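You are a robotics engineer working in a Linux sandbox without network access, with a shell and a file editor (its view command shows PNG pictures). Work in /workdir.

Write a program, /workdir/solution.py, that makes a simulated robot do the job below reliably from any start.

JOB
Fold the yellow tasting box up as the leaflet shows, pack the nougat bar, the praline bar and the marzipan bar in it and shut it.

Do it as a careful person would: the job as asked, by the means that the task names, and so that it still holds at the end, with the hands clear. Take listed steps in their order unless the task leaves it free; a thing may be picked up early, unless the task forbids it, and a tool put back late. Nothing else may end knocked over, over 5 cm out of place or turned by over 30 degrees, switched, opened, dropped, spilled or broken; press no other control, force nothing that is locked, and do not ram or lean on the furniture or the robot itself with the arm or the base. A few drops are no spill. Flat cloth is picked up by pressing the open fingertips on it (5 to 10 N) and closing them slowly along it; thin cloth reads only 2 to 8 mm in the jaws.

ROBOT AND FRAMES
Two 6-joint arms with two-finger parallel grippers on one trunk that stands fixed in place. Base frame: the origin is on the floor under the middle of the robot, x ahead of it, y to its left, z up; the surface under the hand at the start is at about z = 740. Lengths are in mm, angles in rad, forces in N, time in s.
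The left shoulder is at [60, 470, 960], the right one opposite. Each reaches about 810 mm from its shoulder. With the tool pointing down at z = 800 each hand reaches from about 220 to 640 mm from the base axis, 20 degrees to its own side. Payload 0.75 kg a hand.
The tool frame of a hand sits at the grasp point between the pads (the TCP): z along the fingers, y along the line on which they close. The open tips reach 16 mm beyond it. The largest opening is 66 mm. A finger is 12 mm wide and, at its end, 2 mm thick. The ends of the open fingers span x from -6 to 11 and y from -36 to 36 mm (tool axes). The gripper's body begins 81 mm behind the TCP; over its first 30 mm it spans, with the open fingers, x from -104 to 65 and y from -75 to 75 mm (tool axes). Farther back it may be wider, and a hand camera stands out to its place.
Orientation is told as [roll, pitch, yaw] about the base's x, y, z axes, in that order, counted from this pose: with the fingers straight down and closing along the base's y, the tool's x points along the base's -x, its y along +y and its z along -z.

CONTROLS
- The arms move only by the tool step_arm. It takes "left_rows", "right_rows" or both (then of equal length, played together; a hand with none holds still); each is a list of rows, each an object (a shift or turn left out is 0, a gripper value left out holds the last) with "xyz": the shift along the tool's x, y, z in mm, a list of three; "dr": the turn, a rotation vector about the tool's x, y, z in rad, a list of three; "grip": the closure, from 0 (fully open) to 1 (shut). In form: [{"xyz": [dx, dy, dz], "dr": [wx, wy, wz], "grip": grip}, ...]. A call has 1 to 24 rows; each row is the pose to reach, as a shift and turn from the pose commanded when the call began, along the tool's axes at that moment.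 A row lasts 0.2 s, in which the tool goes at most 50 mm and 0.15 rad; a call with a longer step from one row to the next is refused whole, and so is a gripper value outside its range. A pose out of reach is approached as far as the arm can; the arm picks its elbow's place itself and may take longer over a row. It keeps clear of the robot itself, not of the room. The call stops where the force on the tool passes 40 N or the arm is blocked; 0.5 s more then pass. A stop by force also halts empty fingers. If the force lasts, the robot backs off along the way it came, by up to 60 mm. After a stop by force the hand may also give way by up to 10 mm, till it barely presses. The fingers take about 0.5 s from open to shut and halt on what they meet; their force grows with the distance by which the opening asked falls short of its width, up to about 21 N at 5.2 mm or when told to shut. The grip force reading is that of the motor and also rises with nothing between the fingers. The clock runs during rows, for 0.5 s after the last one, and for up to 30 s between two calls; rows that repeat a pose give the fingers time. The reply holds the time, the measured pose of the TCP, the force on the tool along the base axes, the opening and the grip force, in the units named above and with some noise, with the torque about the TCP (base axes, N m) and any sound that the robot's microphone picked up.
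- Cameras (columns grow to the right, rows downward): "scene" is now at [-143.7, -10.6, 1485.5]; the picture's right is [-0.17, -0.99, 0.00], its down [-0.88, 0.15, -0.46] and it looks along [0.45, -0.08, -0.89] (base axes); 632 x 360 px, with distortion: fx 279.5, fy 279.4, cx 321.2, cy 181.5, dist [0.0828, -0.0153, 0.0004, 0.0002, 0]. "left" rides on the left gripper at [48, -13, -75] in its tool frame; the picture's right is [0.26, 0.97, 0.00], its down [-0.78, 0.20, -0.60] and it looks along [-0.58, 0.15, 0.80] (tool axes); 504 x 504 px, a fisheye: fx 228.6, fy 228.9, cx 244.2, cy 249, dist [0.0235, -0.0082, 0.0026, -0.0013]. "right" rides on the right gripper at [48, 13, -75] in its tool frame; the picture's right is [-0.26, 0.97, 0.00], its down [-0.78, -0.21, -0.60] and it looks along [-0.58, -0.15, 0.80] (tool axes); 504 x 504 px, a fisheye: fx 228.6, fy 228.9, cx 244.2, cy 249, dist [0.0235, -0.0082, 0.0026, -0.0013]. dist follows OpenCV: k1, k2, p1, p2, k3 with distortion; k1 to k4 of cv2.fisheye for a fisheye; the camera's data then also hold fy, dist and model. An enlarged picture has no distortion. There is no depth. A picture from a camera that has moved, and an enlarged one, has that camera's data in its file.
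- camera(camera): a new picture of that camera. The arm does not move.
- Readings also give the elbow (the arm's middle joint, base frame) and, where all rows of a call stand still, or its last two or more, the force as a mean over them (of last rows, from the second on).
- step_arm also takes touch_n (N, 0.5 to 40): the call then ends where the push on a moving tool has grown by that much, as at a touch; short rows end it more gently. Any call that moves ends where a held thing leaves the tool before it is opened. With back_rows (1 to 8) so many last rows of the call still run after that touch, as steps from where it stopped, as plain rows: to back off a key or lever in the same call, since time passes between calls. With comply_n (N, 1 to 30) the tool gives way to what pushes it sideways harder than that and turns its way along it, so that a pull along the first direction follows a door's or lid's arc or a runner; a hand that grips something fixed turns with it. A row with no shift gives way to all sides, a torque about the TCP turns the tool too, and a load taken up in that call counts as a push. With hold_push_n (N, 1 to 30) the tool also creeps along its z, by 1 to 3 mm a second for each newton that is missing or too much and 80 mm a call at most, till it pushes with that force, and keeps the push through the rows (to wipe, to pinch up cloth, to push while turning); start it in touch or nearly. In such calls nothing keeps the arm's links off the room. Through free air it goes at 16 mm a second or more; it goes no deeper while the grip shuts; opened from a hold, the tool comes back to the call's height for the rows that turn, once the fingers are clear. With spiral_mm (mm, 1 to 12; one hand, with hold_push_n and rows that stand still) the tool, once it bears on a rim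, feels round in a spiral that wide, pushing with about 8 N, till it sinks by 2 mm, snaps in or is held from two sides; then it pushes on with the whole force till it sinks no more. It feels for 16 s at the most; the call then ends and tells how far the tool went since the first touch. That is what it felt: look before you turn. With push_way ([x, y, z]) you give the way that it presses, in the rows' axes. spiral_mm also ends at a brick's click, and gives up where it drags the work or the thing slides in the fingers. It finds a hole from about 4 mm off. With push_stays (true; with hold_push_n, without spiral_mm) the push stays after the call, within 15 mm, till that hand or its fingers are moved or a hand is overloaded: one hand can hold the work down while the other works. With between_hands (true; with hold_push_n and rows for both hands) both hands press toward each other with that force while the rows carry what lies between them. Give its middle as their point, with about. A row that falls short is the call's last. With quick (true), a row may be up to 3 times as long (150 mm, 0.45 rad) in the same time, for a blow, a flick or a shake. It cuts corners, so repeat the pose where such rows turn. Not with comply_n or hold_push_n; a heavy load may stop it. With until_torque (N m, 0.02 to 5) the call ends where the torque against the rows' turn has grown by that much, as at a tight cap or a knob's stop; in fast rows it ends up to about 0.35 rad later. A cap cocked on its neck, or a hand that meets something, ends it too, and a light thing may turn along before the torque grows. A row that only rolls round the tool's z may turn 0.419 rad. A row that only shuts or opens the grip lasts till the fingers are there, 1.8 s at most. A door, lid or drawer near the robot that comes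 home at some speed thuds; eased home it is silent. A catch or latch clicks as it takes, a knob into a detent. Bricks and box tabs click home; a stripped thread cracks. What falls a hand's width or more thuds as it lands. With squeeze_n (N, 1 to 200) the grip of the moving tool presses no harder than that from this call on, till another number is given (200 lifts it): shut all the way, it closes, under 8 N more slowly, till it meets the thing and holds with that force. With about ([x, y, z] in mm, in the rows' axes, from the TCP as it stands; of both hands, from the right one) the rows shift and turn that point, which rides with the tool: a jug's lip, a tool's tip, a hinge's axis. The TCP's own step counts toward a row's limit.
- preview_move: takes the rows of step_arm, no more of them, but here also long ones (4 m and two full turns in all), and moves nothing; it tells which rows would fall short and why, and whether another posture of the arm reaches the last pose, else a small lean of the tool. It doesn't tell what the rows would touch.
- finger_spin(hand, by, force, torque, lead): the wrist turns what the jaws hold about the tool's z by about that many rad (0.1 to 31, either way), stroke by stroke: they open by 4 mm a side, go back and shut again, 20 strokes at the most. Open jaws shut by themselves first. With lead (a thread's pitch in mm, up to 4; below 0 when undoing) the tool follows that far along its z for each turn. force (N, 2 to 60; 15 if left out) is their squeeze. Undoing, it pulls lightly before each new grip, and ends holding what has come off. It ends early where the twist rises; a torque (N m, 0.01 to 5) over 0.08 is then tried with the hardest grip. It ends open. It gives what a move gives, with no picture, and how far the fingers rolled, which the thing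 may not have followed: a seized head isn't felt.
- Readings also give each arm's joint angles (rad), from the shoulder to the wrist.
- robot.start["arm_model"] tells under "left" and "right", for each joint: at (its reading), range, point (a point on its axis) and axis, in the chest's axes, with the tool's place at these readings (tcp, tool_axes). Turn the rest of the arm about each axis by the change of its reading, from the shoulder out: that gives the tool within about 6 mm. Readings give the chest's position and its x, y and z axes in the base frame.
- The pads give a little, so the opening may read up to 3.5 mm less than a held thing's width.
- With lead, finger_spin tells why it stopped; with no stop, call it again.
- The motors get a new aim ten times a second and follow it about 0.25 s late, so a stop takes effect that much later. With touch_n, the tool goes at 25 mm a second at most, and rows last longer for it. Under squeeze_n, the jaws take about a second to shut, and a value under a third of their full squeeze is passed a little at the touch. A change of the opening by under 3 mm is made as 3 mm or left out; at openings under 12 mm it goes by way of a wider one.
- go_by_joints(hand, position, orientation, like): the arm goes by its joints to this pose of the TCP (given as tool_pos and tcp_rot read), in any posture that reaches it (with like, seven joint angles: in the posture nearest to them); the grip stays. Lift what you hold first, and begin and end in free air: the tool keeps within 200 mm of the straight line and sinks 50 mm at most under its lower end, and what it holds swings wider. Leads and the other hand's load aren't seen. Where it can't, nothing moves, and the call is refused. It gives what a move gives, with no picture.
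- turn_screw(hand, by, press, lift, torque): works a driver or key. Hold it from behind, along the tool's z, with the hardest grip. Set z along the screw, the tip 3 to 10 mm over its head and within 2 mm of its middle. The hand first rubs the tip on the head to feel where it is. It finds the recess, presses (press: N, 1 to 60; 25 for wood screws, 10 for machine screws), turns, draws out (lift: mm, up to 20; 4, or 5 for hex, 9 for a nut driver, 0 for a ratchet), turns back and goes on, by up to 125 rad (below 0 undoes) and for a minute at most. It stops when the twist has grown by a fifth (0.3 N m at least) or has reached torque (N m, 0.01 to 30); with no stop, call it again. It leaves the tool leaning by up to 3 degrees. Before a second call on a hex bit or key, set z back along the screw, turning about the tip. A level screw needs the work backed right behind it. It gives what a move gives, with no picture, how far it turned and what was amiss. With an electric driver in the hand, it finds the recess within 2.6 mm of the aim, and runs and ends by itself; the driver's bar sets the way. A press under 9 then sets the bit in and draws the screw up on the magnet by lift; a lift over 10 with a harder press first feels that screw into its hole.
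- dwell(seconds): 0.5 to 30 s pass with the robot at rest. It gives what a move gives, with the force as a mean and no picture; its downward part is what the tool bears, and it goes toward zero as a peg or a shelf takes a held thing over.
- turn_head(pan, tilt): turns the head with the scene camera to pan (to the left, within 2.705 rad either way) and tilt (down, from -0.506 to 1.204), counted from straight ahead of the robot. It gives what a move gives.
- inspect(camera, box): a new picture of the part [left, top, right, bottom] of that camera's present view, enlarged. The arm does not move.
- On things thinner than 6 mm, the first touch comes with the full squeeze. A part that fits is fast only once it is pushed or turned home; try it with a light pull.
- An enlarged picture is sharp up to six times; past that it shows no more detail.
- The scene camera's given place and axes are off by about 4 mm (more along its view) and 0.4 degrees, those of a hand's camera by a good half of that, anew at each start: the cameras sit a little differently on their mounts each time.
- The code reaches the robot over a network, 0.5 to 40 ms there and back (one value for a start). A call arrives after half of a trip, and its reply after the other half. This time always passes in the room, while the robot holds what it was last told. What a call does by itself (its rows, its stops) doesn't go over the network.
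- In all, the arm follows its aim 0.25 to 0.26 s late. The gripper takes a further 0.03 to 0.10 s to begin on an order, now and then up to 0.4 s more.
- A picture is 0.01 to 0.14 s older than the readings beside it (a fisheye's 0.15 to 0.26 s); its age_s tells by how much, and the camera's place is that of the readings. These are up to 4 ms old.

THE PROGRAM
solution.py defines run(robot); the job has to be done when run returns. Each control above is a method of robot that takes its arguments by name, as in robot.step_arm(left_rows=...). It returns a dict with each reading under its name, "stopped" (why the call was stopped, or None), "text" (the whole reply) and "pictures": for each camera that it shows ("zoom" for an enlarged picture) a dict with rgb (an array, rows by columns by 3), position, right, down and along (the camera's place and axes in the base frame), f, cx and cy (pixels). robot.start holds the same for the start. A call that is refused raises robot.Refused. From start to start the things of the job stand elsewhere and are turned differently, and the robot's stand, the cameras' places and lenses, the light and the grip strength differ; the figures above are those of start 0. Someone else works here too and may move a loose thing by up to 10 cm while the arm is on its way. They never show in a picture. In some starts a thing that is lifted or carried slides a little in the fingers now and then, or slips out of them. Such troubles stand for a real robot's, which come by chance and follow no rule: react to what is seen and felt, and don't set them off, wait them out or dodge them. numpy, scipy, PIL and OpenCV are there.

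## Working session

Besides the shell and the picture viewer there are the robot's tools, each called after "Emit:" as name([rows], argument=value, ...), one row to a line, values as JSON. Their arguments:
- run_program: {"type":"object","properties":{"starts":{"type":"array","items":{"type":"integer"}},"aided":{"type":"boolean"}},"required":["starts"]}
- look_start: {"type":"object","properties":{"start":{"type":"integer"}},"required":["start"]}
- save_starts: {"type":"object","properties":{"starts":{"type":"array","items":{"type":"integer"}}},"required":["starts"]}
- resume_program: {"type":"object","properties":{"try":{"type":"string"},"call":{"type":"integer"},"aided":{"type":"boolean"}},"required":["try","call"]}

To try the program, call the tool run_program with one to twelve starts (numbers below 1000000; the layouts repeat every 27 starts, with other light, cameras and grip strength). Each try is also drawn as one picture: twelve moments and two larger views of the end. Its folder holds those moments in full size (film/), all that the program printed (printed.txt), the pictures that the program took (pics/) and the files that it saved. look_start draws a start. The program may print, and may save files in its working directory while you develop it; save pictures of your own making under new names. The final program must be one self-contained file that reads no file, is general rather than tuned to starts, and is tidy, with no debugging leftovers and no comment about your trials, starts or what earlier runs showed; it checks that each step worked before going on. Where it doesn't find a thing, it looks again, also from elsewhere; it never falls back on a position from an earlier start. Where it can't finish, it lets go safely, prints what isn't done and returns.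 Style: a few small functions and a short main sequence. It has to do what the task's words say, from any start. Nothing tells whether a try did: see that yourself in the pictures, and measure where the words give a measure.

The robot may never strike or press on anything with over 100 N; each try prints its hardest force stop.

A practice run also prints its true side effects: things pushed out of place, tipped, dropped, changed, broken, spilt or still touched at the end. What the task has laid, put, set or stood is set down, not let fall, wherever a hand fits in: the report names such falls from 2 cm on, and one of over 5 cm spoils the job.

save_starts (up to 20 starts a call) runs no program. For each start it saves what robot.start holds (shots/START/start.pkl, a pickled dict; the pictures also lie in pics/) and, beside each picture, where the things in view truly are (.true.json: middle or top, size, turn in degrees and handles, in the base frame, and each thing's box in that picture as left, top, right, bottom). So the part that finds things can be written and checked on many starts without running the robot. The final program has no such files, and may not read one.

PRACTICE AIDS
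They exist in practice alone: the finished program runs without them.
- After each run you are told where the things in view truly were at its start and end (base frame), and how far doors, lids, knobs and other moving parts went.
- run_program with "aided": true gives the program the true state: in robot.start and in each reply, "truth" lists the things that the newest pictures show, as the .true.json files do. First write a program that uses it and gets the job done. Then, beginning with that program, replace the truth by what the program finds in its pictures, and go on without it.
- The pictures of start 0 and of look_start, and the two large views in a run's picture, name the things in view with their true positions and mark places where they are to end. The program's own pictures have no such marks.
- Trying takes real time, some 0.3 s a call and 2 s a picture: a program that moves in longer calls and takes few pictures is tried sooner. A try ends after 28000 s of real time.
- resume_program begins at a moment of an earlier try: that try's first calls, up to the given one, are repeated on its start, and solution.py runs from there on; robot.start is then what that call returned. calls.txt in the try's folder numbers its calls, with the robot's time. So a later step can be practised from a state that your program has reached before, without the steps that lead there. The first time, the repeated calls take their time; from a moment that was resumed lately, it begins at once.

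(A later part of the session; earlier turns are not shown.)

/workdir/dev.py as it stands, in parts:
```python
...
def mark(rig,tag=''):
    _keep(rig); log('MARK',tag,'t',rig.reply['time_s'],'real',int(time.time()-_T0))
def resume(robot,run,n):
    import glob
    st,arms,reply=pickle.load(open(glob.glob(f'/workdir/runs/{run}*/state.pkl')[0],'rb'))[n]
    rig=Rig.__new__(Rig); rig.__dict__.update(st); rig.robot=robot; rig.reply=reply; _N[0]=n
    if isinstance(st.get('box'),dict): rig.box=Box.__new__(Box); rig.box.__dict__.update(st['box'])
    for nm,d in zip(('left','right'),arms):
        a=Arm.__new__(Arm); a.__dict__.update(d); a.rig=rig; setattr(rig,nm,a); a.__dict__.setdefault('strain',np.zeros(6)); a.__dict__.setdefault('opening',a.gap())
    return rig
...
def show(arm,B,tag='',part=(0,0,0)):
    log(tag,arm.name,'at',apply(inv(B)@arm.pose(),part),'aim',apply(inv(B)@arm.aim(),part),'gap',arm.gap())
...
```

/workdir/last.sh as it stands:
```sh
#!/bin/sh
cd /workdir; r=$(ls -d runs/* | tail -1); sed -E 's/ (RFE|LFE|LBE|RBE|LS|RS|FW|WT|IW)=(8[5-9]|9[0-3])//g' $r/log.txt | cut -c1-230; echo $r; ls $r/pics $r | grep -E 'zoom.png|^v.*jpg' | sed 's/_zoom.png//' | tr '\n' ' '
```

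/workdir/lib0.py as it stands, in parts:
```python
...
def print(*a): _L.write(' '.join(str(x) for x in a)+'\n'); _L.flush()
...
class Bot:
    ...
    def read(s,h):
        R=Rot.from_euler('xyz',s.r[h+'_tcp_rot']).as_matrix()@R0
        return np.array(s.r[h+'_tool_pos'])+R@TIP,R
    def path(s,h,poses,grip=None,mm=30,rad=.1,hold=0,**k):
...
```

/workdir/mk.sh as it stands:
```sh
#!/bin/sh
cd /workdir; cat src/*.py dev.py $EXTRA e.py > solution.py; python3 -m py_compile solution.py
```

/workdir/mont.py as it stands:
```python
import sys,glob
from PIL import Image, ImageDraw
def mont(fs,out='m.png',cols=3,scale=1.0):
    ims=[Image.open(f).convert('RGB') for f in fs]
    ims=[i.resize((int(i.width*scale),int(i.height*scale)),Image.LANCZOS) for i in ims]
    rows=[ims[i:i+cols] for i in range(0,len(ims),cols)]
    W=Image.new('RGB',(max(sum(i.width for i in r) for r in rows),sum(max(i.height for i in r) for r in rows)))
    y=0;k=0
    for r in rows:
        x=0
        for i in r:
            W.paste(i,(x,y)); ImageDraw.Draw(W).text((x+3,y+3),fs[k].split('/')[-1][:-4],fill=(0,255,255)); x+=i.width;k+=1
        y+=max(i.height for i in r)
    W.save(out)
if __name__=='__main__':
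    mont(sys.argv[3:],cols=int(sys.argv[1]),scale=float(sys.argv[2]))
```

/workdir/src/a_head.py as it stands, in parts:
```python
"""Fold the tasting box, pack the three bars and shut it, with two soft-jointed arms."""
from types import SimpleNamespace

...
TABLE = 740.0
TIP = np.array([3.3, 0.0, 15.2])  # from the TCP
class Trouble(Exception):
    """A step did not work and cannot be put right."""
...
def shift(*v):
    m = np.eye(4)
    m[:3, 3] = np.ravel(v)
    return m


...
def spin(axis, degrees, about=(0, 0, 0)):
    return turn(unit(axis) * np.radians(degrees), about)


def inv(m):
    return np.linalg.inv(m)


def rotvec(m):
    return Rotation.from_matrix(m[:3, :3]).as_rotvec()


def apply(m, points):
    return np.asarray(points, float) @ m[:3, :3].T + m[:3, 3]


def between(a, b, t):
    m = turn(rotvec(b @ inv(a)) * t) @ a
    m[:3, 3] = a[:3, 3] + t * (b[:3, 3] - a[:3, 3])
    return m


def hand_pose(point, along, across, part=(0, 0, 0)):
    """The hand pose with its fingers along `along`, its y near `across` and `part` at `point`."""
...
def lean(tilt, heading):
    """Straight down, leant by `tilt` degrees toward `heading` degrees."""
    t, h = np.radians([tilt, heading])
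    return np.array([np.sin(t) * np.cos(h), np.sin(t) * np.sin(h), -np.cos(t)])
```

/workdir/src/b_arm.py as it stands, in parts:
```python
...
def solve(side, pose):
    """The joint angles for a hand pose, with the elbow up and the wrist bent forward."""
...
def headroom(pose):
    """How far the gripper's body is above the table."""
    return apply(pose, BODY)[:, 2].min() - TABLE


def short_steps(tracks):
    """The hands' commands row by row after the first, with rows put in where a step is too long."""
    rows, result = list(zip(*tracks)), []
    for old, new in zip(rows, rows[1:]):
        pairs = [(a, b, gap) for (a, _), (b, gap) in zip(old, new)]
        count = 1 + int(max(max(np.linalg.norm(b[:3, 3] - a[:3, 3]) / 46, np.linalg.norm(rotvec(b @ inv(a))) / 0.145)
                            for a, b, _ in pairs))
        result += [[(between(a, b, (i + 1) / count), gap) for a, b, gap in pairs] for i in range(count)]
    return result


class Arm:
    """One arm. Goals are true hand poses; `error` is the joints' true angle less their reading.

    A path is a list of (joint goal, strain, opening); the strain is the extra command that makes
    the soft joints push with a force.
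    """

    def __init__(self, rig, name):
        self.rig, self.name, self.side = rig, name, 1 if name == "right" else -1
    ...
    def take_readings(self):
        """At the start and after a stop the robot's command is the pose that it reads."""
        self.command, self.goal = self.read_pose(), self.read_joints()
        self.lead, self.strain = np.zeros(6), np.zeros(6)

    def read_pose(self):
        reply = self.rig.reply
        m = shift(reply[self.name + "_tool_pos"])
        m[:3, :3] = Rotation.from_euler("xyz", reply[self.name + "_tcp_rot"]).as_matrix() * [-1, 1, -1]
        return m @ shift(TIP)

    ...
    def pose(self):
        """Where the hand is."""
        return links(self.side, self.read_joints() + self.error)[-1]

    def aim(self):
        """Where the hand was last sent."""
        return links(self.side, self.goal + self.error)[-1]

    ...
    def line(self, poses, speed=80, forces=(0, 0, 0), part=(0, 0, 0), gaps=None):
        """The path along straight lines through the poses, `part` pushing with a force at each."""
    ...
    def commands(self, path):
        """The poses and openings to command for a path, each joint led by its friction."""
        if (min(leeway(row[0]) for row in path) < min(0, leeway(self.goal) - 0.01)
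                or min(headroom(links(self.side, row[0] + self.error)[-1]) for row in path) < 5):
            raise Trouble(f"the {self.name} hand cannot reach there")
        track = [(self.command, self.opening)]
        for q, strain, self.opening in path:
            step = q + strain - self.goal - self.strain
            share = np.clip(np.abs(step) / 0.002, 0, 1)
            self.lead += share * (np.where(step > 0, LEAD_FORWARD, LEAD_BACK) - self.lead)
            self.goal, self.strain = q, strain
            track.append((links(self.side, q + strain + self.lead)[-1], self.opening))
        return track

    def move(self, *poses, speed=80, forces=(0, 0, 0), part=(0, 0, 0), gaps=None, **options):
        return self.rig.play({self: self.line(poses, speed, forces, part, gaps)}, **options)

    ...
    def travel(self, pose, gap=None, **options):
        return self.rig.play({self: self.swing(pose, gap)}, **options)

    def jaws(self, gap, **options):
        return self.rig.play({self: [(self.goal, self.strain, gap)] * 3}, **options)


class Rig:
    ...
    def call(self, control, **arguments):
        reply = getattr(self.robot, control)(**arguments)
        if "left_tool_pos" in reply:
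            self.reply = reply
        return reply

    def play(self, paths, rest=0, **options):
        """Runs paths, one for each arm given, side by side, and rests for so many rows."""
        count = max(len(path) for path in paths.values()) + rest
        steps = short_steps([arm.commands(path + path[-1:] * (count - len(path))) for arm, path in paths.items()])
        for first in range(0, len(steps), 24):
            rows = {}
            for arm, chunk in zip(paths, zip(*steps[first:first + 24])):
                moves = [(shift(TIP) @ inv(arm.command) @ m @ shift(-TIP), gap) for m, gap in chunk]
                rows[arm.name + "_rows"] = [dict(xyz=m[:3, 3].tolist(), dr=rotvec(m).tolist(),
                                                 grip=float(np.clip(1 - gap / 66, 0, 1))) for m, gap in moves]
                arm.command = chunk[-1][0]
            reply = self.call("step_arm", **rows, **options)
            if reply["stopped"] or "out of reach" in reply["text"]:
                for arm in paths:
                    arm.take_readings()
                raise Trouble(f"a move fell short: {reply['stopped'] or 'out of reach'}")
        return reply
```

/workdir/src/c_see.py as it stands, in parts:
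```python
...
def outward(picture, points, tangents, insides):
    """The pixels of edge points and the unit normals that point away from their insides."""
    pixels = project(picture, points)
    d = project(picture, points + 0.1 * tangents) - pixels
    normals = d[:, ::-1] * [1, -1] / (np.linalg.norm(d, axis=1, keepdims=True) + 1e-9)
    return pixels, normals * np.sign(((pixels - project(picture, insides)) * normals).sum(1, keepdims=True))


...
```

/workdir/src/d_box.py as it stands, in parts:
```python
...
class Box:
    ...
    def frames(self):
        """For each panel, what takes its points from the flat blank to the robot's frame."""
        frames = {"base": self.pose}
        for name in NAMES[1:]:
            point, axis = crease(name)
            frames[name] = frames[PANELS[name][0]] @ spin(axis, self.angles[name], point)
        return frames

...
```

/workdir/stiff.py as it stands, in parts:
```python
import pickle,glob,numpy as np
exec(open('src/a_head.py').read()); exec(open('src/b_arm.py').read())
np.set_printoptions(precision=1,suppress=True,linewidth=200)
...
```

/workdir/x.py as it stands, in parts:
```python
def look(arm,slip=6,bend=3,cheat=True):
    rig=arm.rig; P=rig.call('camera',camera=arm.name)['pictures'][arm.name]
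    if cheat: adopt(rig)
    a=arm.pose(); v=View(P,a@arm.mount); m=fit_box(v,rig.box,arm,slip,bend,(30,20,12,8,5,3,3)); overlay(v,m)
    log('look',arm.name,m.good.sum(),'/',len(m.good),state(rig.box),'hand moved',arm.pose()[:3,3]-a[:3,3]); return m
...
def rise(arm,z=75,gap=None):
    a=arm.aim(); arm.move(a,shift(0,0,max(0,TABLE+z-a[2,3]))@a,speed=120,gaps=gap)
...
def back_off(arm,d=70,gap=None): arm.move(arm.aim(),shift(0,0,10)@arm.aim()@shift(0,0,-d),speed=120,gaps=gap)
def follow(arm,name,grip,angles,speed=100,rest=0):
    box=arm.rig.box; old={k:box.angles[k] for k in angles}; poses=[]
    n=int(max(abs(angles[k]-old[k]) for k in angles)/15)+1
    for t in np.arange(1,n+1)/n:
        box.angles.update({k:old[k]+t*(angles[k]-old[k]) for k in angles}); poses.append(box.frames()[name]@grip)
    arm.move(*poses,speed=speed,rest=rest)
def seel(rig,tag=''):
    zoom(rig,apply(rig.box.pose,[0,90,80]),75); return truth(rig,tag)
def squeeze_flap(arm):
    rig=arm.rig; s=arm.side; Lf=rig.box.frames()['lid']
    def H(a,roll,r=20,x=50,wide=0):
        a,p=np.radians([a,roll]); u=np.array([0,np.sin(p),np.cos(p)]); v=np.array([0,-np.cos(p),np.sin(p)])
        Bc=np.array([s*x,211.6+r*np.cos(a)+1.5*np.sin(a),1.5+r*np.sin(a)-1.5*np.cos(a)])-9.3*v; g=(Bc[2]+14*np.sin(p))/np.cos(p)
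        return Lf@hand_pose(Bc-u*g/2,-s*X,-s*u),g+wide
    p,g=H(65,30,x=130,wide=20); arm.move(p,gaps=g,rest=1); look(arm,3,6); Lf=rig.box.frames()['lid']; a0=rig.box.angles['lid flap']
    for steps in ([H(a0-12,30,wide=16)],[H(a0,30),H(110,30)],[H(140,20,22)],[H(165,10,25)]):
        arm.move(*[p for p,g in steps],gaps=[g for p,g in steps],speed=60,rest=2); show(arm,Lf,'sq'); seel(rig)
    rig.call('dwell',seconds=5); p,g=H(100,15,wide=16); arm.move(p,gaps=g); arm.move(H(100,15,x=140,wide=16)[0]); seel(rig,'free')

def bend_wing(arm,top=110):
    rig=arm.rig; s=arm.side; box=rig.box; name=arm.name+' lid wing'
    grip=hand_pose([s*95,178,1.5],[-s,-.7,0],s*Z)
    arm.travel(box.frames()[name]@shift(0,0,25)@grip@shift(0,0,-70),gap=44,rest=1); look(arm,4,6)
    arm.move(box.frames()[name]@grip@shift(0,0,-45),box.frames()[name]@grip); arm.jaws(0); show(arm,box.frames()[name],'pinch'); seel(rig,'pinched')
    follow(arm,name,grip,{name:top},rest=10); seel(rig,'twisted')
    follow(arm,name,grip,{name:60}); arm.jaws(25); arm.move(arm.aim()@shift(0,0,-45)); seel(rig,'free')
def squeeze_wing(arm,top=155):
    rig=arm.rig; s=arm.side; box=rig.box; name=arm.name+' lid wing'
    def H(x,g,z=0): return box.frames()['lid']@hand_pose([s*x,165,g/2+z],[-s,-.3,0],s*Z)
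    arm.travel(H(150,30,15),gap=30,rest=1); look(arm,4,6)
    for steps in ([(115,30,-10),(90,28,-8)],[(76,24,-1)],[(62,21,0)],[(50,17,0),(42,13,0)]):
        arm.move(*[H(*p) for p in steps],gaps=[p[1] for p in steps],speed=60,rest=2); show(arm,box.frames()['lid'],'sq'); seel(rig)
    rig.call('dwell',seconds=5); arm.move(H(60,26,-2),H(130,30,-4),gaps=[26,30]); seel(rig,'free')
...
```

View /workdir/m.png

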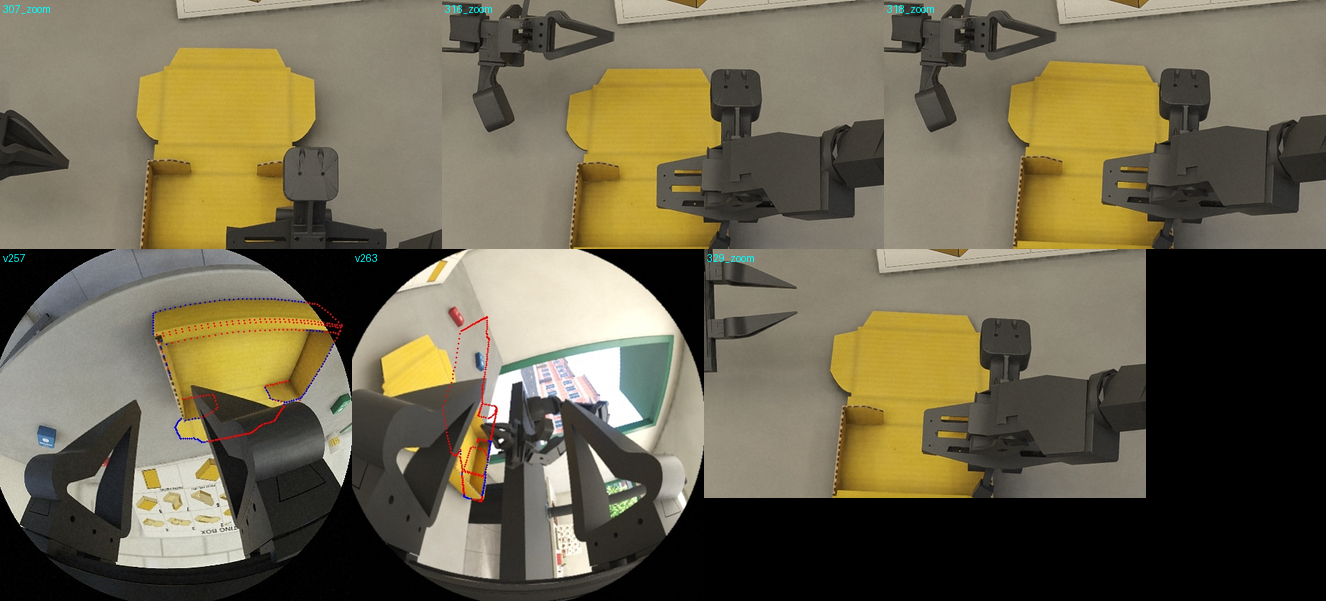

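```bash
cd /workdir
python3 - <<'E'
s=open('x.py').read()
s=s.replace("def follow(arm,name,grip,angles,speed=100,rest=0):","def follow(arm,name,grip,angles,speed=100,rest=0,pull=0):").replace("poses=[]\n    n=int","poses=[]; fs=[]\n    n=int").replace("poses.append(box.frames()[name]@grip)\n    arm.move(*poses,speed=speed,rest=rest)","poses.append(box.frames()[name]@grip); fs.append(box.frames()['lid'][:3,1]*pull)\n    arm.move(*poses,speed=speed,rest=rest,forces=fs)")
s+='''
def hold2(arm,x=0,y=5,force=18):
    rig=arm.rig; s=arm.side
    H=lambda z:rig.box.pose@hand_pose([x,y,z],lean(30,90+8*s),-Y*s)
    arm.travel(H(75),gap=0); arm.move(H(30),H(2),speed=60); arm.move(H(2),forces=[0,0,-force],rest=1); show(arm,rig.box.pose,'hold'); look(arm,12,8)
'''
open('x.py','w').write(s)
E
cat > e.py <<'E'
def experiment(robot):
    rig=resume(robot,'043',262); L,R=rig.left,rig.right; box=rig.box
    B=box.pose@inv(shift(0,0,30)@spin(X,29,np.array([0,-63,0]))); G=inv(box.pose)@R.aim(); U=lambda t:B@shift(0,0,30*t)@spin(X,29*t,np.array([0,-63,0]))
    grip=hand_pose([-49,231,1.5],[1,-.15,0],Z)
    pl,pr=[],[]
    box.angles['lid']=0
    for t in (.33,.66,1):
        box.pose=U(1-t); box.angles['back wall']=48*t; pl.append(box.frames()['lid flap']@grip); pr.append(box.pose@G)
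    rig.play({L:L.line(pl,60),R:R.line(pr,60)})
    rig.play({R:[(R.goal,R.strain,30)]*3},squeeze_n=200); rise(R,80)
    hold2(R); seel(rig,'held'); mark(rig)
    follow(L,'lid flap',grip,{'back wall':88,'lid':10,'lid flap':0},rest=10,pull=4); show(L,box.frames()['lid flap']); seel(rig,'BW up')
    follow(L,'lid flap',grip,{'back wall':52,'lid':8},pull=2); seel(rig,'back')
    follow(L,'lid flap',grip,{'lid flap':130},rest=10,pull=2); show(L,box.frames()['lid flap']); seel(rig,'twisted')
    follow(L,'lid flap',grip,{'lid flap':70}); L.jaws(25); L.move(L.aim()@shift(0,0,-80)); seel(rig,'free'); mark(rig)
    squeeze_flap(L); mark(rig); bend_wing(L); mark(rig); squeeze_wing(L); mark(rig)
E
EXTRA="x.py" ./mk.sh; cat > t.py <<'E'
from lib import *
np.set_printoptions(precision=2,suppress=True,linewidth=200)
B=shift(360,10,TABLE)@spin(Z,-90)
for s in(1,-1):
  P=B@hand_pose([0,5,2],lean(30,90+8*s),-Y*s); print(solve(s,P),headroom(P),apply(inv(B)@P,[-107,0,-130]))
E
python3 t.py
```

```text
[ 1.17  0.87  1.34 -0.67  0.76  0.08] 41.32466573635975 [-97.61 -59.37 123.15]
[ 1.15  0.82  1.45 -0.71  0.71  0.11] 41.32466573635975 [ 97.61 -59.37 123.15]
```

Emit:
resume_program(try="043_start9", call=262, aided=true)

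```text
start 9: the program ran to its end; ended at 539 s after 28 calls; force stops 0; side effects: tasting is still touched; tasting lid is still touched; tasting flap is still touched; tasting left dust is still touched; picture: runs/045_start9/film.png
truly, at the start (base frame, mm): yellow tasting box middle [389.0, -120.0, 741.0], turned -88.0 degrees; nougat bar middle [434.0, -333.0, 750.0], turned 38.0 degrees; yellow tasting box inside top [391.0, -120.0, 743.0], turned -88.0 degrees; praline bar middle [618.0, -309.0, 750.0], turned 114.0 degrees; marzipan bar middle [544.0, 343.0, 750.0], turned -80.0 degrees; yellow tasting box left front ear middle [305.0, -23.0, 741.0], turned to 0.0 degrees (shut 90.0, open 0.0); yellow tasting box right side middle [393.0, -220.0, 741.0], turned to 0.0 degrees (shut 90.0, open 0.0); yellow tasting box left side middle [386.0, -20.0, 741.0], turned to 0.0 degrees (shut 90.0, open 0.0); yellow tasting box right back ear middle [472.0, -217.0, 741.0], turned to 0.0 degrees (shut 90.0, open 0.0); yellow tasting box right front ear middle [312.0, -222.0, 741.0], turned to 0.0 degrees (shut 90.0, open 0.0); yellow tasting box wall top middle [287.0, -123.0, 741.0], turned to -0.0 degrees (shut 90.0, open 0.0); yellow tasting box front wall middle [309.0, -123.0, 741.0], turned to -0.0 degrees (shut 90.0, open 0.0); yellow tasting box inner wall middle [266.0, -124.0, 741.0], turned to -0.0 degrees (shut 90.0, open 0.0); yellow tasting box right lid wing middle [550.0, -205.0, 741.0], turned to 0.0 degrees (shut 90.0, open 0.0); yellow tasting box left back ear middle [465.0, -17.0, 741.0], turned to 0.0 degrees (shut 90.0, open 0.0); yellow tasting box back wall middle [470.0, -117.0, 741.0], turned to -0.0 degrees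 (shut 90.0, open 0.0)
truly, at the end (base frame, mm): yellow tasting box middle [346.0, 29.0, 741.0], turned -101.0 degrees; nougat bar middle [434.0, -333.0, 750.0], turned 38.0 degrees; yellow tasting box inside top [348.0, 29.0, 743.0], turned -101.0 degrees; praline bar middle [618.0, -309.0, 750.0], turned 114.0 degrees; marzipan bar middle [544.0, 343.0, 750.0], turned -80.0 degrees; yellow tasting box left lid wing middle [477.0, 95.0, 816.0], turned to 3.6 degrees (shut 90.0, open 0.0); yellow tasting box inner wall middle [292.0, 40.0, 761.0], turned to 93.7 degrees (shut 90.0, open 0.0); yellow tasting box wall top middle [288.0, 41.0, 779.0], turned to 85.1 degrees (shut 90.0, open 0.0); yellow tasting box front wall middle [285.0, 41.0, 760.0], turned to 89.2 degrees (shut 90.0, open 0.0); yellow tasting box right side middle [330.0, -51.0, 760.0], turned to 88.7 degrees (shut 90.0, open 0.0); yellow tasting box right back ear middle [392.0, -42.0, 760.0], turned to 87.9 degrees (shut 90.0, open 0.0); yellow tasting box back wall middle [422.0, 14.0, 752.0], turned to 33.3 degrees (shut 90.0, open 0.0); yellow tasting box lid flap middle [471.0, 4.0, 856.0], turned to 151.9 degrees (shut 90.0, open 0.0); yellow tasting box right front ear middle [277.0, -17.0, 760.0], turned to 89.4 degrees (shut 90.0, open 0.0); yellow tasting box lid middle [459.0, 6.0, 814.0], turned to 32.5 degrees (shut 90.0, open 0.0); yellow tasting box left back ear middle [416.0, 77.0, 760.0], turned to 86.6 degrees (shut 90.0, open 0.0)
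truly, parts that move: yellow tasting box left front ear turns from 90 (shut) to 0 (open) degrees: 0 at the start, 0 to 0 on the way, 0 at the end; yellow tasting box right side turns from 90 (shut) to 0 (open) degrees: 0 at the start, 0 to 88.7 on the way, 88.7 at the end; yellow tasting box left side turns from 90 (shut) to 0 (open) degrees: 0 at the start, 0 to 88.7 on the way, 88.7 at the end; yellow tasting box right back ear turns from 90 (shut) to 0 (open) degrees: 0 at the start, 0 to 89.6 on the way, 87.9 at the end; yellow tasting box right front ear turns from 90 (shut) to 0 (open) degrees: 0 at the start, 0 to 89.6 on the way, 89.4 at the end; yellow tasting box wall top turns from 90 (shut) to 0 (open) degrees: -0 at the start, -0 to 87.4 on the way, 85.1 at the end; yellow tasting box front wall turns from 90 (shut) to 0 (open) degrees: -0 at the start, -0 to 90.2 on the way, 89.2 at the end; yellow tasting box inner wall turns from 90 (shut) to 0 (open) degrees: -0 at the start, -0 to 93.7 on the way, 93.7 at the end
```

```bash
cd /workdir && ./last.sh
```

```text
#268 hold right at [3.9 5.6 4.1] aim [0. 5. 2.] gap 0.0
#269   TRUE  352,23,-92 flap=-4 IW=94 BW=44 lid=7
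#269 look right 78 / 265 356,22,-93 FW=100 IW=94 BW=42 lid=9 flap=-3 hand moved [ 2.4 -2.5 -0.6]
#270   TRUE held 352,23,-92 flap=-4 IW=94 BW=44 lid=7
#270 MARK  t 507.9 real 59
#271  left at [-44.4 221.1   5.1] aim [-49.  231.    1.5] gap 1.9
#272   TRUE BW up 348,24,-91 BW=90 flap=-2 IW=94 lid=6
#274   TRUE back 348,23,-92 IW=94 BW=55 lid=2
#276  left at [-32.2 244.2  -2.6] aim [-49.  231.    1.5] gap 2.2
#277   TRUE twisted 346,29,-102 flap=106 IW=94 LLW=-13 BW=22 lid=54
#281   TRUE free 346,29,-101 IW=94 BW=40 lid=26 flap=58
#281 MARK  t 527.1 real 97
#283   TRUE  346,29,-101 IW=94 BW=40 lid=26 flap=58
#283 look left 143 / 463 356,24,-95 IW=97 BW=39 lid=24 flap=57 LLW=-4 hand moved [ 2.8  0.2 -2.4]
#284 sq left at [-49.3 231.6   1.7] aim [-50.  230.    1.4] gap 36.4
#285   TRUE  346,29,-101 IW=94 BW=40 flap=58 lid=26
#286 sq left at [-51.  213.6   7.8] aim [-50.  207.5   4.6] gap 28.1
#287   TRUE  346,29,-101 IW=94 BW=35 flap=74 lid=36
#288 sq left at [-51.5 210.4   6.9] aim [-50.  201.1   4.4] gap 20.6
#289   TRUE  346,29,-101 LLW=4 IW=94 BW=26 flap=91 lid=44
#290 EXC [('experiment', 739), ('squeeze_flap', 698), ('move', 226), ('play', 266)] Trouble('a move fell short: stopped in row 4 (left hand): the held thing left the tool; the commanded pose is now the measured one')
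runs/045_start9
v269.jpg v283.jpg 309 318 320 322 325 329 333 336 338 
```

```bash
cd /workdir && python3 mont.py 3 0.7 runs/045_start9/pics/{318,322,325,329,333,336,338}_zoom.png runs/045_start9/v283.jpg runs/045_start9/v269.jpg
```

```text
(no output)
```

View /workdir/m.png

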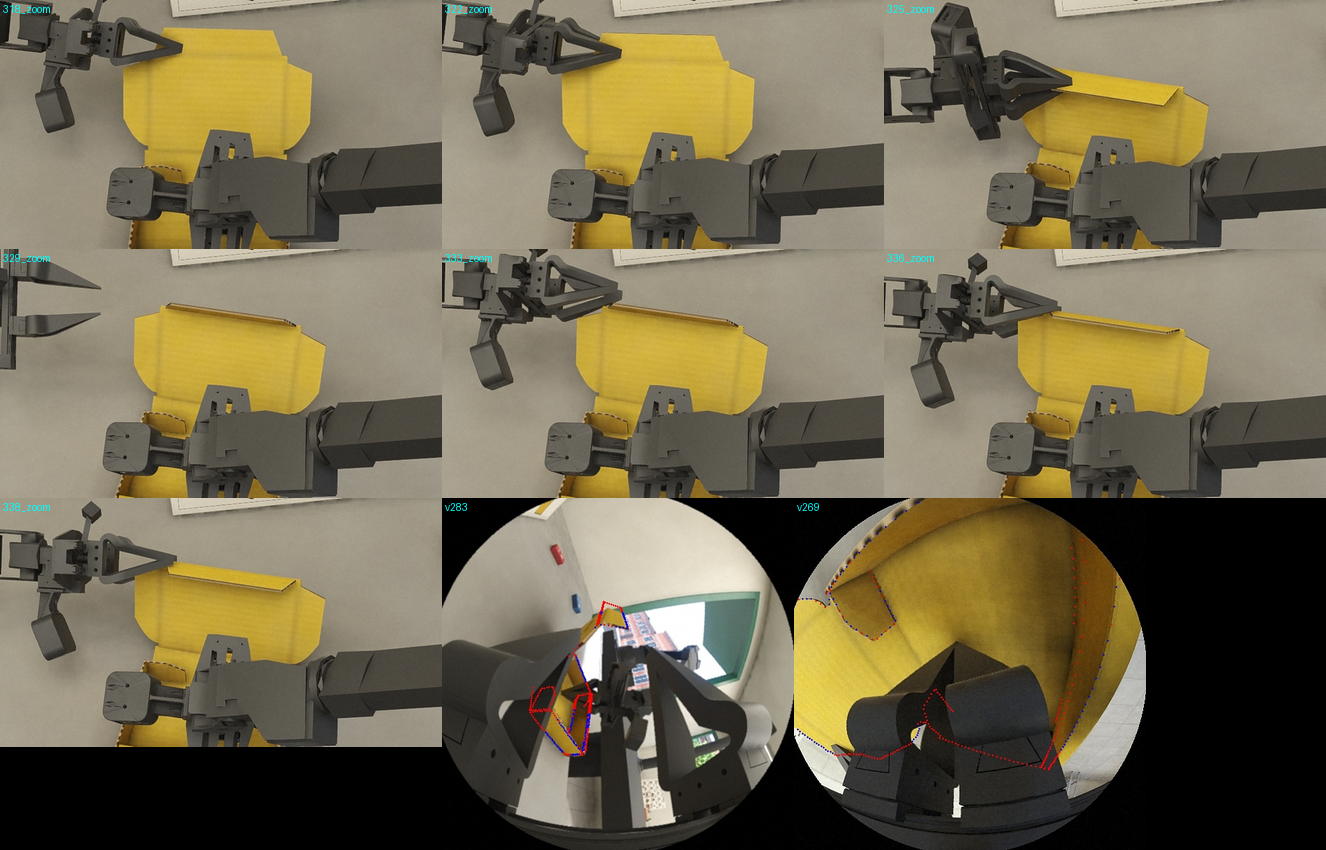

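```bash
cd /workdir
python3 - <<'E'
s=open('src/b_arm.py').read()
a=s.index("def short_steps"); b=s.index("class Arm:")
s=s[:a]+'''def short_steps(rows):
    """The hands' commands row by row after the first, with rows put in where a step is too long."""
    result = []
    for old, new in zip(rows, rows[1:]):
        pairs = [(a, b, gap) for (a, _), (b, gap) in zip(old, new)]
        count = 1 + int(max(max(np.linalg.norm(b[:3, 3] - a[:3, 3]) / 46, np.linalg.norm(rotvec(b @ inv(a))) / 0.145)
                            for a, b, _ in pairs))
        result += [[(between(a, b, (i + 1) / count), gap) for a, b, gap in pairs] for i in range(count)]
    return result


'''+s[b:]
s=s.replace("        track = [(self.command, self.opening)]\n","        track = []\n")
a=s.index("    def play(self")
s=s[:a]+'''    def send(self, arms, steps, options):
        rows = {}
        for arm, track in zip(arms, zip(*steps)):
            moves = [(shift(TIP) @ inv(arm.command) @ m @ shift(-TIP), gap) for m, gap in track]
            rows[arm.name + "_rows"] = [dict(xyz=m[:3, 3].tolist(), dr=rotvec(m).tolist(),
                                             grip=float(np.clip(1 - gap / 66, 0, 1))) for m, gap in moves]
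            arm.command = track[-1][0]
        return self.call("step_arm", **rows, **options)

    def play(self, paths, rest=0, **options):
        """Runs paths, one for each arm given, side by side, and rests for so many rows."""
        count = max(len(path) for path in paths.values()) + rest
        steps = list(zip(*[arm.commands(path + path[-1:] * (count - len(path))) for arm, path in paths.items()]))
        while steps:
            steps = short_steps([[(arm.command, 0) for arm in paths]] + steps)
            reply = self.send(paths, steps[:24], options)
            slipped = re.search(r"row (\\d+).*left the tool", reply["stopped"] or "")
            short = max(map(float, re.findall(r"short by ([\\d.]+) mm", reply["text"])), default=0)
            if slipped:
                for arm in paths:
                    arm.command = arm.read_pose()
            elif reply["stopped"] or short > 3:
                for arm in paths:
                    arm.take_readings()
                raise Trouble(f"a move fell short: {reply['stopped'] or 'out of reach'}")
            steps = steps[max(int(slipped[1]) - 1, 1) if slipped else 24:]
        return reply
'''
open('src/b_arm.py','w').write(s)
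s=open('src/a_head.py').read()
s=s.replace("from types import","import re\nfrom types import")
open('src/a_head.py','w').write(s)
s=open('x.py').read()
a=s.index("def hold2")
s=s[:a]+'''def hold2(arm,x=0,y=8,force=18):
    rig=arm.rig; s=arm.side
    H=lambda z:rig.box.pose@hand_pose([x,y,z],lean(35,90+12*s),-X)
    arm.travel(H(80),gap=64); arm.move(H(30),H(2),speed=60); arm.move(H(2),forces=[0,0,-force],rest=1); show(arm,rig.box.pose,'hold'); look(arm,12,8)
'''
s=s.replace("look(arm,3,6)","look(arm,8,6)").replace("look(arm,4,6)","look(arm,8,6)")
open('x.py','w').write(s)
s=open('e.py').read()
s=s.replace("{'lid flap':130},rest=10,pull=2","{'lid flap':120},rest=10,pull=4")
open('e.py','w').write(s)
E
EXTRA="x.py" ./mk.sh; cat > t.py <<'E'
from lib import *
np.set_printoptions(precision=2,suppress=True,linewidth=200)
B=shift(360,10,TABLE)@spin(Z,-90)
for s in(1,-1):
  P=B@hand_pose([0,8,2],lean(35,90+12*s),-X); print(solve(s,P),headroom(P),apply(inv(B)@P,[[-107,0,-111],[0,33,0],[0,-33,0]]))
E
python3 t.py
```

```text
[ 1.17  0.84  1.43 -0.85  0.68  1.77] 40.68904247517435 [[ 13.24  34.   153.39]
 [-32.76   5.78   5.25]
 [ 32.76  10.22  -1.25]]
[ 1.16  0.8   1.53 -0.91  0.63  1.83] 40.68904247517446 [[-13.24  34.   153.39]
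 [-32.76  10.22  -1.25]
 [ 32.76   5.78   5.25]]
```

```bash
cd /workdir && sed -i 's/hand_pose(\[x,y,z\],lean(35,90+12\*s),-X)/hand_pose([x,y,z],lean(35,90+12*s),np.cross(Z,lean(35,90+12*s)))/' x.py && EXTRA="x.py" ./mk.sh
```

```text
(no output)
```

Emit:
resume_program(try="043_start9", call=262, aided=true)

```text
start 9: the program ran to its end; ended at 593 s after 61 calls; force stops 0; side effects: tasting is still touched; picture: runs/046_start9/film.png
truly, at the start (base frame, mm): yellow tasting box middle [389.0, -120.0, 741.0], turned -88.0 degrees; nougat bar middle [434.0, -333.0, 750.0], turned 38.0 degrees; yellow tasting box inside top [391.0, -120.0, 743.0], turned -88.0 degrees; praline bar middle [618.0, -309.0, 750.0], turned 114.0 degrees; marzipan bar middle [544.0, 343.0, 750.0], turned -80.0 degrees; yellow tasting box left front ear middle [305.0, -23.0, 741.0], turned to 0.0 degrees (shut 90.0, open 0.0); yellow tasting box right side middle [393.0, -220.0, 741.0], turned to 0.0 degrees (shut 90.0, open 0.0); yellow tasting box left side middle [386.0, -20.0, 741.0], turned to 0.0 degrees (shut 90.0, open 0.0); yellow tasting box right back ear middle [472.0, -217.0, 741.0], turned to 0.0 degrees (shut 90.0, open 0.0); yellow tasting box right front ear middle [312.0, -222.0, 741.0], turned to 0.0 degrees (shut 90.0, open 0.0); yellow tasting box wall top middle [287.0, -123.0, 741.0], turned to -0.0 degrees (shut 90.0, open 0.0); yellow tasting box front wall middle [309.0, -123.0, 741.0], turned to -0.0 degrees (shut 90.0, open 0.0); yellow tasting box inner wall middle [266.0, -124.0, 741.0], turned to -0.0 degrees (shut 90.0, open 0.0); yellow tasting box right lid wing middle [550.0, -205.0, 741.0], turned to 0.0 degrees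 (shut 90.0, open 0.0); yellow tasting box left back ear middle [465.0, -17.0, 741.0], turned to 0.0 degrees (shut 90.0, open 0.0); yellow tasting box back wall middle [470.0, -117.0, 741.0], turned to -0.0 degrees (shut 90.0, open 0.0)
truly, at the end (base frame, mm): yellow tasting box middle [357.0, 17.0, 741.0], turned -118.0 degrees; nougat bar middle [434.0, -333.0, 750.0], turned 38.0 degrees; yellow tasting box inside top [358.0, 16.0, 743.0], turned -118.0 degrees; praline bar middle [618.0, -309.0, 750.0], turned 114.0 degrees; marzipan bar middle [544.0, 343.0, 750.0], turned -80.0 degrees; yellow tasting box inner wall middle [308.0, 43.0, 761.0], turned to 93.7 degrees (shut 90.0, open 0.0); yellow tasting box wall top middle [305.0, 44.0, 779.0], turned to 85.2 degrees (shut 90.0, open 0.0); yellow tasting box front wall middle [302.0, 46.0, 760.0], turned to 89.2 degrees (shut 90.0, open 0.0); yellow tasting box back wall middle [423.0, -19.0, 754.0], turned to 42.4 degrees (shut 90.0, open 0.0); yellow tasting box right back ear middle [380.0, -65.0, 760.0], turned to 87.9 degrees (shut 90.0, open 0.0); yellow tasting box right side middle [318.0, -55.0, 760.0], turned to 88.7 degrees (shut 90.0, open 0.0); yellow tasting box left back ear middle [438.0, 42.0, 760.0], turned to 86.5 degrees (shut 90.0, open 0.0); yellow tasting box left side middle [395.0, 89.0, 760.0], turned to 88.7 degrees (shut 90.0, open 0.0); yellow tasting box left lid wing middle [490.0, 40.0, 824.0], turned to 60.5 degrees (shut 90.0, open 0.0); yellow tasting box lid middle [459.0, -38.0, 816.0], turned to 19.4 degrees (shut 90.0, open 0.0); yellow tasting box right lid wing middle [417.0, -118.0, 819.0], turned to 0.3 degrees (shut 90.0, open 0.0)
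truly, parts that move: yellow tasting box left front ear turns from 90 (shut) to 0 (open) degrees: 0 at the start, 0 to 0 on the way, 0 at the end; yellow tasting box right side turns from 90 (shut) to 0 (open) degrees: 0 at the start, 0 to 88.7 on the way, 88.7 at the end; yellow tasting box left side turns from 90 (shut) to 0 (open) degrees: 0 at the start, 0 to 88.7 on the way, 88.7 at the end; yellow tasting box right back ear turns from 90 (shut) to 0 (open) degrees: 0 at the start, 0 to 89.2 on the way, 87.9 at the end; yellow tasting box right front ear turns from 90 (shut) to 0 (open) degrees: 0 at the start, 0 to 89.6 on the way, 89.4 at the end; yellow tasting box wall top turns from 90 (shut) to 0 (open) degrees: -0 at the start, -0 to 87.4 on the way, 85.2 at the end; yellow tasting box front wall turns from 90 (shut) to 0 (open) degrees: -0 at the start, -0 to 90.2 on the way, 89.2 at the end; yellow tasting box inner wall turns from 90 (shut) to 0 (open) degrees: -0 at the start, -0 to 93.7 on the way, 93.7 at the end
```

```bash
cd /workdir && ./last.sh
```

```text
#268 hold right at [ 3.4 11.1  6.5] aim [0. 8. 2.] gap 63.8
#269   TRUE  352,23,-93 flap=-4 BW=44 IW=94 lid=7
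#269 look right 85 / 334 363,20,-93 IW=94 BW=45 lid=8 flap=-8 hand moved [-0.1  0.2  1.5]
#270   TRUE held 352,23,-93 flap=-4 BW=44 IW=94 lid=7
#270 MARK  t 510.1 real 22
#271  left at [-44.3 221.6   5. ] aim [-49.  231.    1.5] gap 1.8
#272   TRUE BW up 347,23,-91 BW=87 IW=94 lid=6
#274   TRUE back 347,22,-93 BW=54 IW=94 lid=2
#276  left at [-33.8 239.5  -2. ] aim [-49.  231.    1.5] gap 2.6
#277   TRUE twisted 350,27,-99 flap=99 LLW=-12 IW=94 BW=29 lid=42
#281   TRUE free 350,27,-99 BW=42 IW=94 lid=20
#281 MARK  t 529.1 real 59
#283   TRUE  350,27,-99 BW=42 IW=94 lid=20
#283 look left 138 / 434 362,25,-97 WT=83 BW=44 lid=18 flap=63 hand moved [ 2.2  2.2 -1.5]
#284 sq left at [-48.7 227.8   3.5] aim [-50.  227.9   2.3] gap 36.2
#285   TRUE  350,27,-99 BW=42 flap=54 IW=94 lid=20
#286 sq left at [-50.3 214.    7. ] aim [-50.  207.5   4.6] gap 25.7
#287   TRUE  350,27,-99 LLW=2 BW=38 IW=94 flap=84 lid=25
#288 sq left at [-50.8 209.4   6.5] aim [-50.  201.1   4.4] gap 20.2
#289   TRUE  350,27,-99 IW=94 flap=103 BW=32 lid=32
#292 sq left at [-50.9 207.5   4.3] aim [-50.  196.1   2.7] gap 10.8
#293   TRUE  350,27,-99 IW=94 flap=135 BW=34 lid=28
#297   TRUE free 350,27,-99 IW=94 BW=38 lid=19
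#297 MARK  t 550.7 real 97
#300   TRUE  350,27,-99 IW=94 BW=38 lid=19
#300 look left 215 / 436 361,24,-98 WT=84 BW=36 lid=21 flap=63 hand moved [2.5 1.4 1. ]
#302 pinch left at [-94.6 175.7   0.5] aim [-95.  178.    1.5] gap 1.8
#303   TRUE pinched 350,27,-99 IW=94 BW=32 flap=79 lid=24
#306   TRUE twisted 352,27,-100 tilt 1 LLW=111 IW=94 BW=40 flap=73 lid=17
#310   TRUE free 350,27,-99 BW=39 IW=94 LLW=60 flap=72 lid=17
#310 MARK  t 576.0 real 137
#312   TRUE  350,27,-99 BW=39 IW=94 LLW=60 lid=17
#312 look left 203 / 319 361,23,-98 WT=84 IW=94 BW=39 lid=16 flap=62 LLW=59 hand moved [-0.6  0.1 -0.5]
#313 sq left at [-90.7 167.6   4.9] aim [-90. 165.   6.] gap 26.8
#314   TRUE  351,26,-101 LLW=65 IW=94 BW=40 lid=17 flap=72
#315 sq left at [-76.9 165.6   9.7] aim [-76. 165.  11.] gap 23.8
#316   TRUE  353,25,-104 LLW=80 IW=94 BW=43 lid=20 flap=72
#317 sq left at [-63.7 168.1  11. ] aim [-62.  165.   10.5] gap 20.8
#318   TRUE  356,22,-110 LLW=83 IW=94 BW=47 lid=21 flap=72
#319 sq left at [-46.  171.    5.3] aim [-42.  165.    6.5] gap 12.7
#320   TRUE  358,19,-116 LLW=93 IW=94 BW=44 lid=22 flap=72
#323   TRUE free 357,17,-118 IW=94 BW=42 LLW=60 lid=19
#323 MARK  t 593.2 real 170
runs/046_start9
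v269.jpg v283.jpg v300.jpg v312.jpg 310 318 320 322 325 330 334 336 338 342 346 353 356 360 364 366 368 371 374 
```

```bash
cd /workdir
python3 - <<'E'
s=open('x.py').read()
s+='''
def squeeze_flap(arm):
    rig=arm.rig; s=arm.side
    def H(y,z,roll,x=48):
        p=np.radians(roll); return rig.box.frames()['lid']@hand_pose([s*x,y,z],-s*X,-s*np.array([0,np.sin(p),np.cos(p)]))
    arm.move(H(230,25,30,130),gaps=40,rest=1); look(arm,8,6); arm.move(H(230,2,30,120),H(228,2,30)); D=-rig.box.frames()['lid'][:3,1]
    for steps in ([(207,4,30,26,3)],[(195,5,20,22,5)],[(182,7,8,20,5)],[(180,3,5,12,2)],[(180,3,5,0,1)]):
        arm.move(*[H(*p[:3]) for p in steps],gaps=[p[3] for p in steps],forces=[D*p[4] for p in steps],speed=60,rest=2); show(arm,rig.box.frames()['lid'],'sq'); seel(rig)
    rig.call('dwell',seconds=3); arm.move(H(195,8,10),gaps=36); arm.move(H(205,8,10,130)); seel(rig,'free')
def squeeze_wings(rig):
    box=rig.box; arms=(rig.left,rig.right)
    def H(arm,x,g,z=0): return box.frames()['lid']@hand_pose([arm.side*x,165,g/2+z],[-arm.side,-.3,0],arm.side*Z)
    for arm in arms: arm.travel(H(arm,150,30,35),gap=30,rest=1); look(arm,8,6); arm.frame=box.frames()['lid']; arm.move(H(arm,130,30,-6))
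    def H(arm,x,g,z=0): return arm.frame@hand_pose([arm.side*x,165,g/2+z],[-arm.side,-.3,0],arm.side*Z)
    def both(steps,**k): rig.play({a:a.line([H(a,*p[:3]) for p in steps],60,gaps=[p[1] for p in steps],forces=[-a.side*a.frame[:3,0]*p[3] for p in steps]) for a in arms},**k)
    for steps in ([(90,28,-5,0)],[(76,24,-1,2)],[(62,21,0,4)],[(48,19,0,5)],[(42,13,0,2)]):
        both(steps,rest=2); [show(a,a.frame,'sq') for a in arms]; seel(rig)
    rig.call('dwell',seconds=4); both([(60,26,-2,0),(130,30,-4,0)]); seel(rig,'free')
'''
open('x.py','w').write(s)
E
cat > e.py <<'E'
def experiment(robot):
    rig=resume(robot,'046',281); L,R=rig.left,rig.right; box=rig.box
    squeeze_flap(L); mark(rig); bend_wing(L); mark(rig)
    L.move(L.aim()@shift(0,0,-30)); L.travel(box.pose@hand_pose([-190,0,130],lean(35,70),-X)); back_off(R,110); R.travel(box.pose@hand_pose([190,0,130],lean(35,110),-X))
    hold2(L); bend_wing(R); mark(rig); back_off(L,110); R.move(R.aim()@shift(0,0,-30))
    squeeze_wings(rig); mark(rig)
E
EXTRA="x.py" ./mk.sh
```

```text
(no output)
```

Emit:
resume_program(try="046_start9", call=281, aided=true)

```text
start 9: the program ran to its end; ended at 538 s after 7 calls; force stops 0; side effects: tasting is still touched; tasting lid is still touched; tasting flap is still touched; picture: runs/047_start9/film.png
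truly, at the start (base frame, mm): yellow tasting box middle [389.0, -120.0, 741.0], turned -88.0 degrees; nougat bar middle [434.0, -333.0, 750.0], turned 38.0 degrees; yellow tasting box inside top [391.0, -120.0, 743.0], turned -88.0 degrees; praline bar middle [618.0, -309.0, 750.0], turned 114.0 degrees; marzipan bar middle [544.0, 343.0, 750.0], turned -80.0 degrees; yellow tasting box left front ear middle [305.0, -23.0, 741.0], turned to 0.0 degrees (shut 90.0, open 0.0); yellow tasting box right side middle [393.0, -220.0, 741.0], turned to 0.0 degrees (shut 90.0, open 0.0); yellow tasting box left side middle [386.0, -20.0, 741.0], turned to 0.0 degrees (shut 90.0, open 0.0); yellow tasting box right back ear middle [472.0, -217.0, 741.0], turned to 0.0 degrees (shut 90.0, open 0.0); yellow tasting box right front ear middle [312.0, -222.0, 741.0], turned to 0.0 degrees (shut 90.0, open 0.0); yellow tasting box wall top middle [287.0, -123.0, 741.0], turned to -0.0 degrees (shut 90.0, open 0.0); yellow tasting box front wall middle [309.0, -123.0, 741.0], turned to -0.0 degrees (shut 90.0, open 0.0); yellow tasting box inner wall middle [266.0, -124.0, 741.0], turned to -0.0 degrees (shut 90.0, open 0.0); yellow tasting box right lid wing middle [550.0, -205.0, 741.0], turned to 0.0 degrees (shut 90.0, open 0.0); yellow tasting box left back ear middle [465.0, -17.0, 741.0], turned to 0.0 degrees (shut 90.0, open 0.0); yellow tasting box back wall middle [470.0, -117.0, 741.0], turned to -0.0 degrees (shut 90.0, open 0.0)
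truly, at the end (base frame, mm): yellow tasting box middle [346.0, 26.0, 741.0], turned -97.0 degrees; nougat bar middle [434.0, -333.0, 750.0], turned 38.0 degrees; yellow tasting box inside top [348.0, 25.0, 743.0], turned -97.0 degrees; praline bar middle [618.0, -309.0, 750.0], turned 114.0 degrees; marzipan bar middle [544.0, 343.0, 750.0], turned -80.0 degrees; yellow tasting box lid flap middle [477.0, 10.0, 851.0], turned to 87.7 degrees (shut 90.0, open 0.0); yellow tasting box right back ear middle [397.0, -42.0, 760.0], turned to 87.9 degrees (shut 90.0, open 0.0); yellow tasting box left lid wing middle [478.0, 101.0, 796.0], turned to 1.4 degrees (shut 90.0, open 0.0); yellow tasting box inner wall middle [292.0, 32.0, 761.0], turned to 93.6 degrees (shut 90.0, open 0.0); yellow tasting box right side middle [336.0, -56.0, 760.0], turned to 88.7 degrees (shut 90.0, open 0.0); yellow tasting box back wall middle [426.0, 16.0, 741.0], turned to 0.0 degrees (shut 90.0, open 0.0); yellow tasting box wall top middle [288.0, 33.0, 779.0], turned to 85.2 degrees (shut 90.0, open 0.0); yellow tasting box front wall middle [285.0, 33.0, 760.0], turned to 89.2 degrees (shut 90.0, open 0.0); yellow tasting box lid middle [467.0, 11.0, 793.0], turned to 66.0 degrees (shut 90.0, open 0.0); yellow tasting box left back ear middle [412.0, 79.0, 760.0], turned to 86.6 degrees (shut 90.0, open 0.0); yellow tasting box left side middle [356.0, 107.0, 760.0], turned to 88.7 degrees (shut 90.0, open 0.0)
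truly, parts that move: yellow tasting box left front ear turns from 90 (shut) to 0 (open) degrees: 0 at the start, 0 to 0 on the way, 0 at the end; yellow tasting box right side turns from 90 (shut) to 0 (open) degrees: 0 at the start, 0 to 88.7 on the way, 88.7 at the end; yellow tasting box left side turns from 90 (shut) to 0 (open) degrees: 0 at the start, 0 to 88.7 on the way, 88.7 at the end; yellow tasting box right back ear turns from 90 (shut) to 0 (open) degrees: 0 at the start, 0 to 89.2 on the way, 87.9 at the end; yellow tasting box right front ear turns from 90 (shut) to 0 (open) degrees: 0 at the start, 0 to 89.6 on the way, 89.4 at the end; yellow tasting box wall top turns from 90 (shut) to 0 (open) degrees: -0 at the start, -0 to 87.4 on the way, 85.2 at the end; yellow tasting box front wall turns from 90 (shut) to 0 (open) degrees: -0 at the start, -0 to 90.2 on the way, 89.2 at the end; yellow tasting box inner wall turns from 90 (shut) to 0 (open) degrees: -0 at the start, -0 to 93.6 on the way, 93.6 at the end
```

```bash
cd /workdir && sed -i 's/=(8\[5-9\]|9\[0-3\])/=(8[4-9]|9[0-4])/' last.sh && ./last.sh
```

```text
#283   TRUE  350,27,-99 BW=42 lid=20
#283 look left 124 / 436 363,25,-98 BW=43 lid=19 flap=70 hand moved [3.8 2.6 0.4]
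#285 sq left at [-48.2 209.6   5.2] aim [-48. 207.   4.] gap 30.5
#286   TRUE  346,26,-97 flap=79 LLW=4 BW=19 lid=43
#287 sq left at [-47.9 196.4   7.8] aim [-48. 195.   5.] gap 29.2
#288   TRUE  346,26,-97 flap=88 lid=66
#288 EXC [('experiment', 755), ('squeeze_flap', 742), ('move', 227), ('play', 264), ('commands', 216)] Trouble('the left hand cannot reach there')
runs/047_start9
v283.jpg 331 336 338 
```

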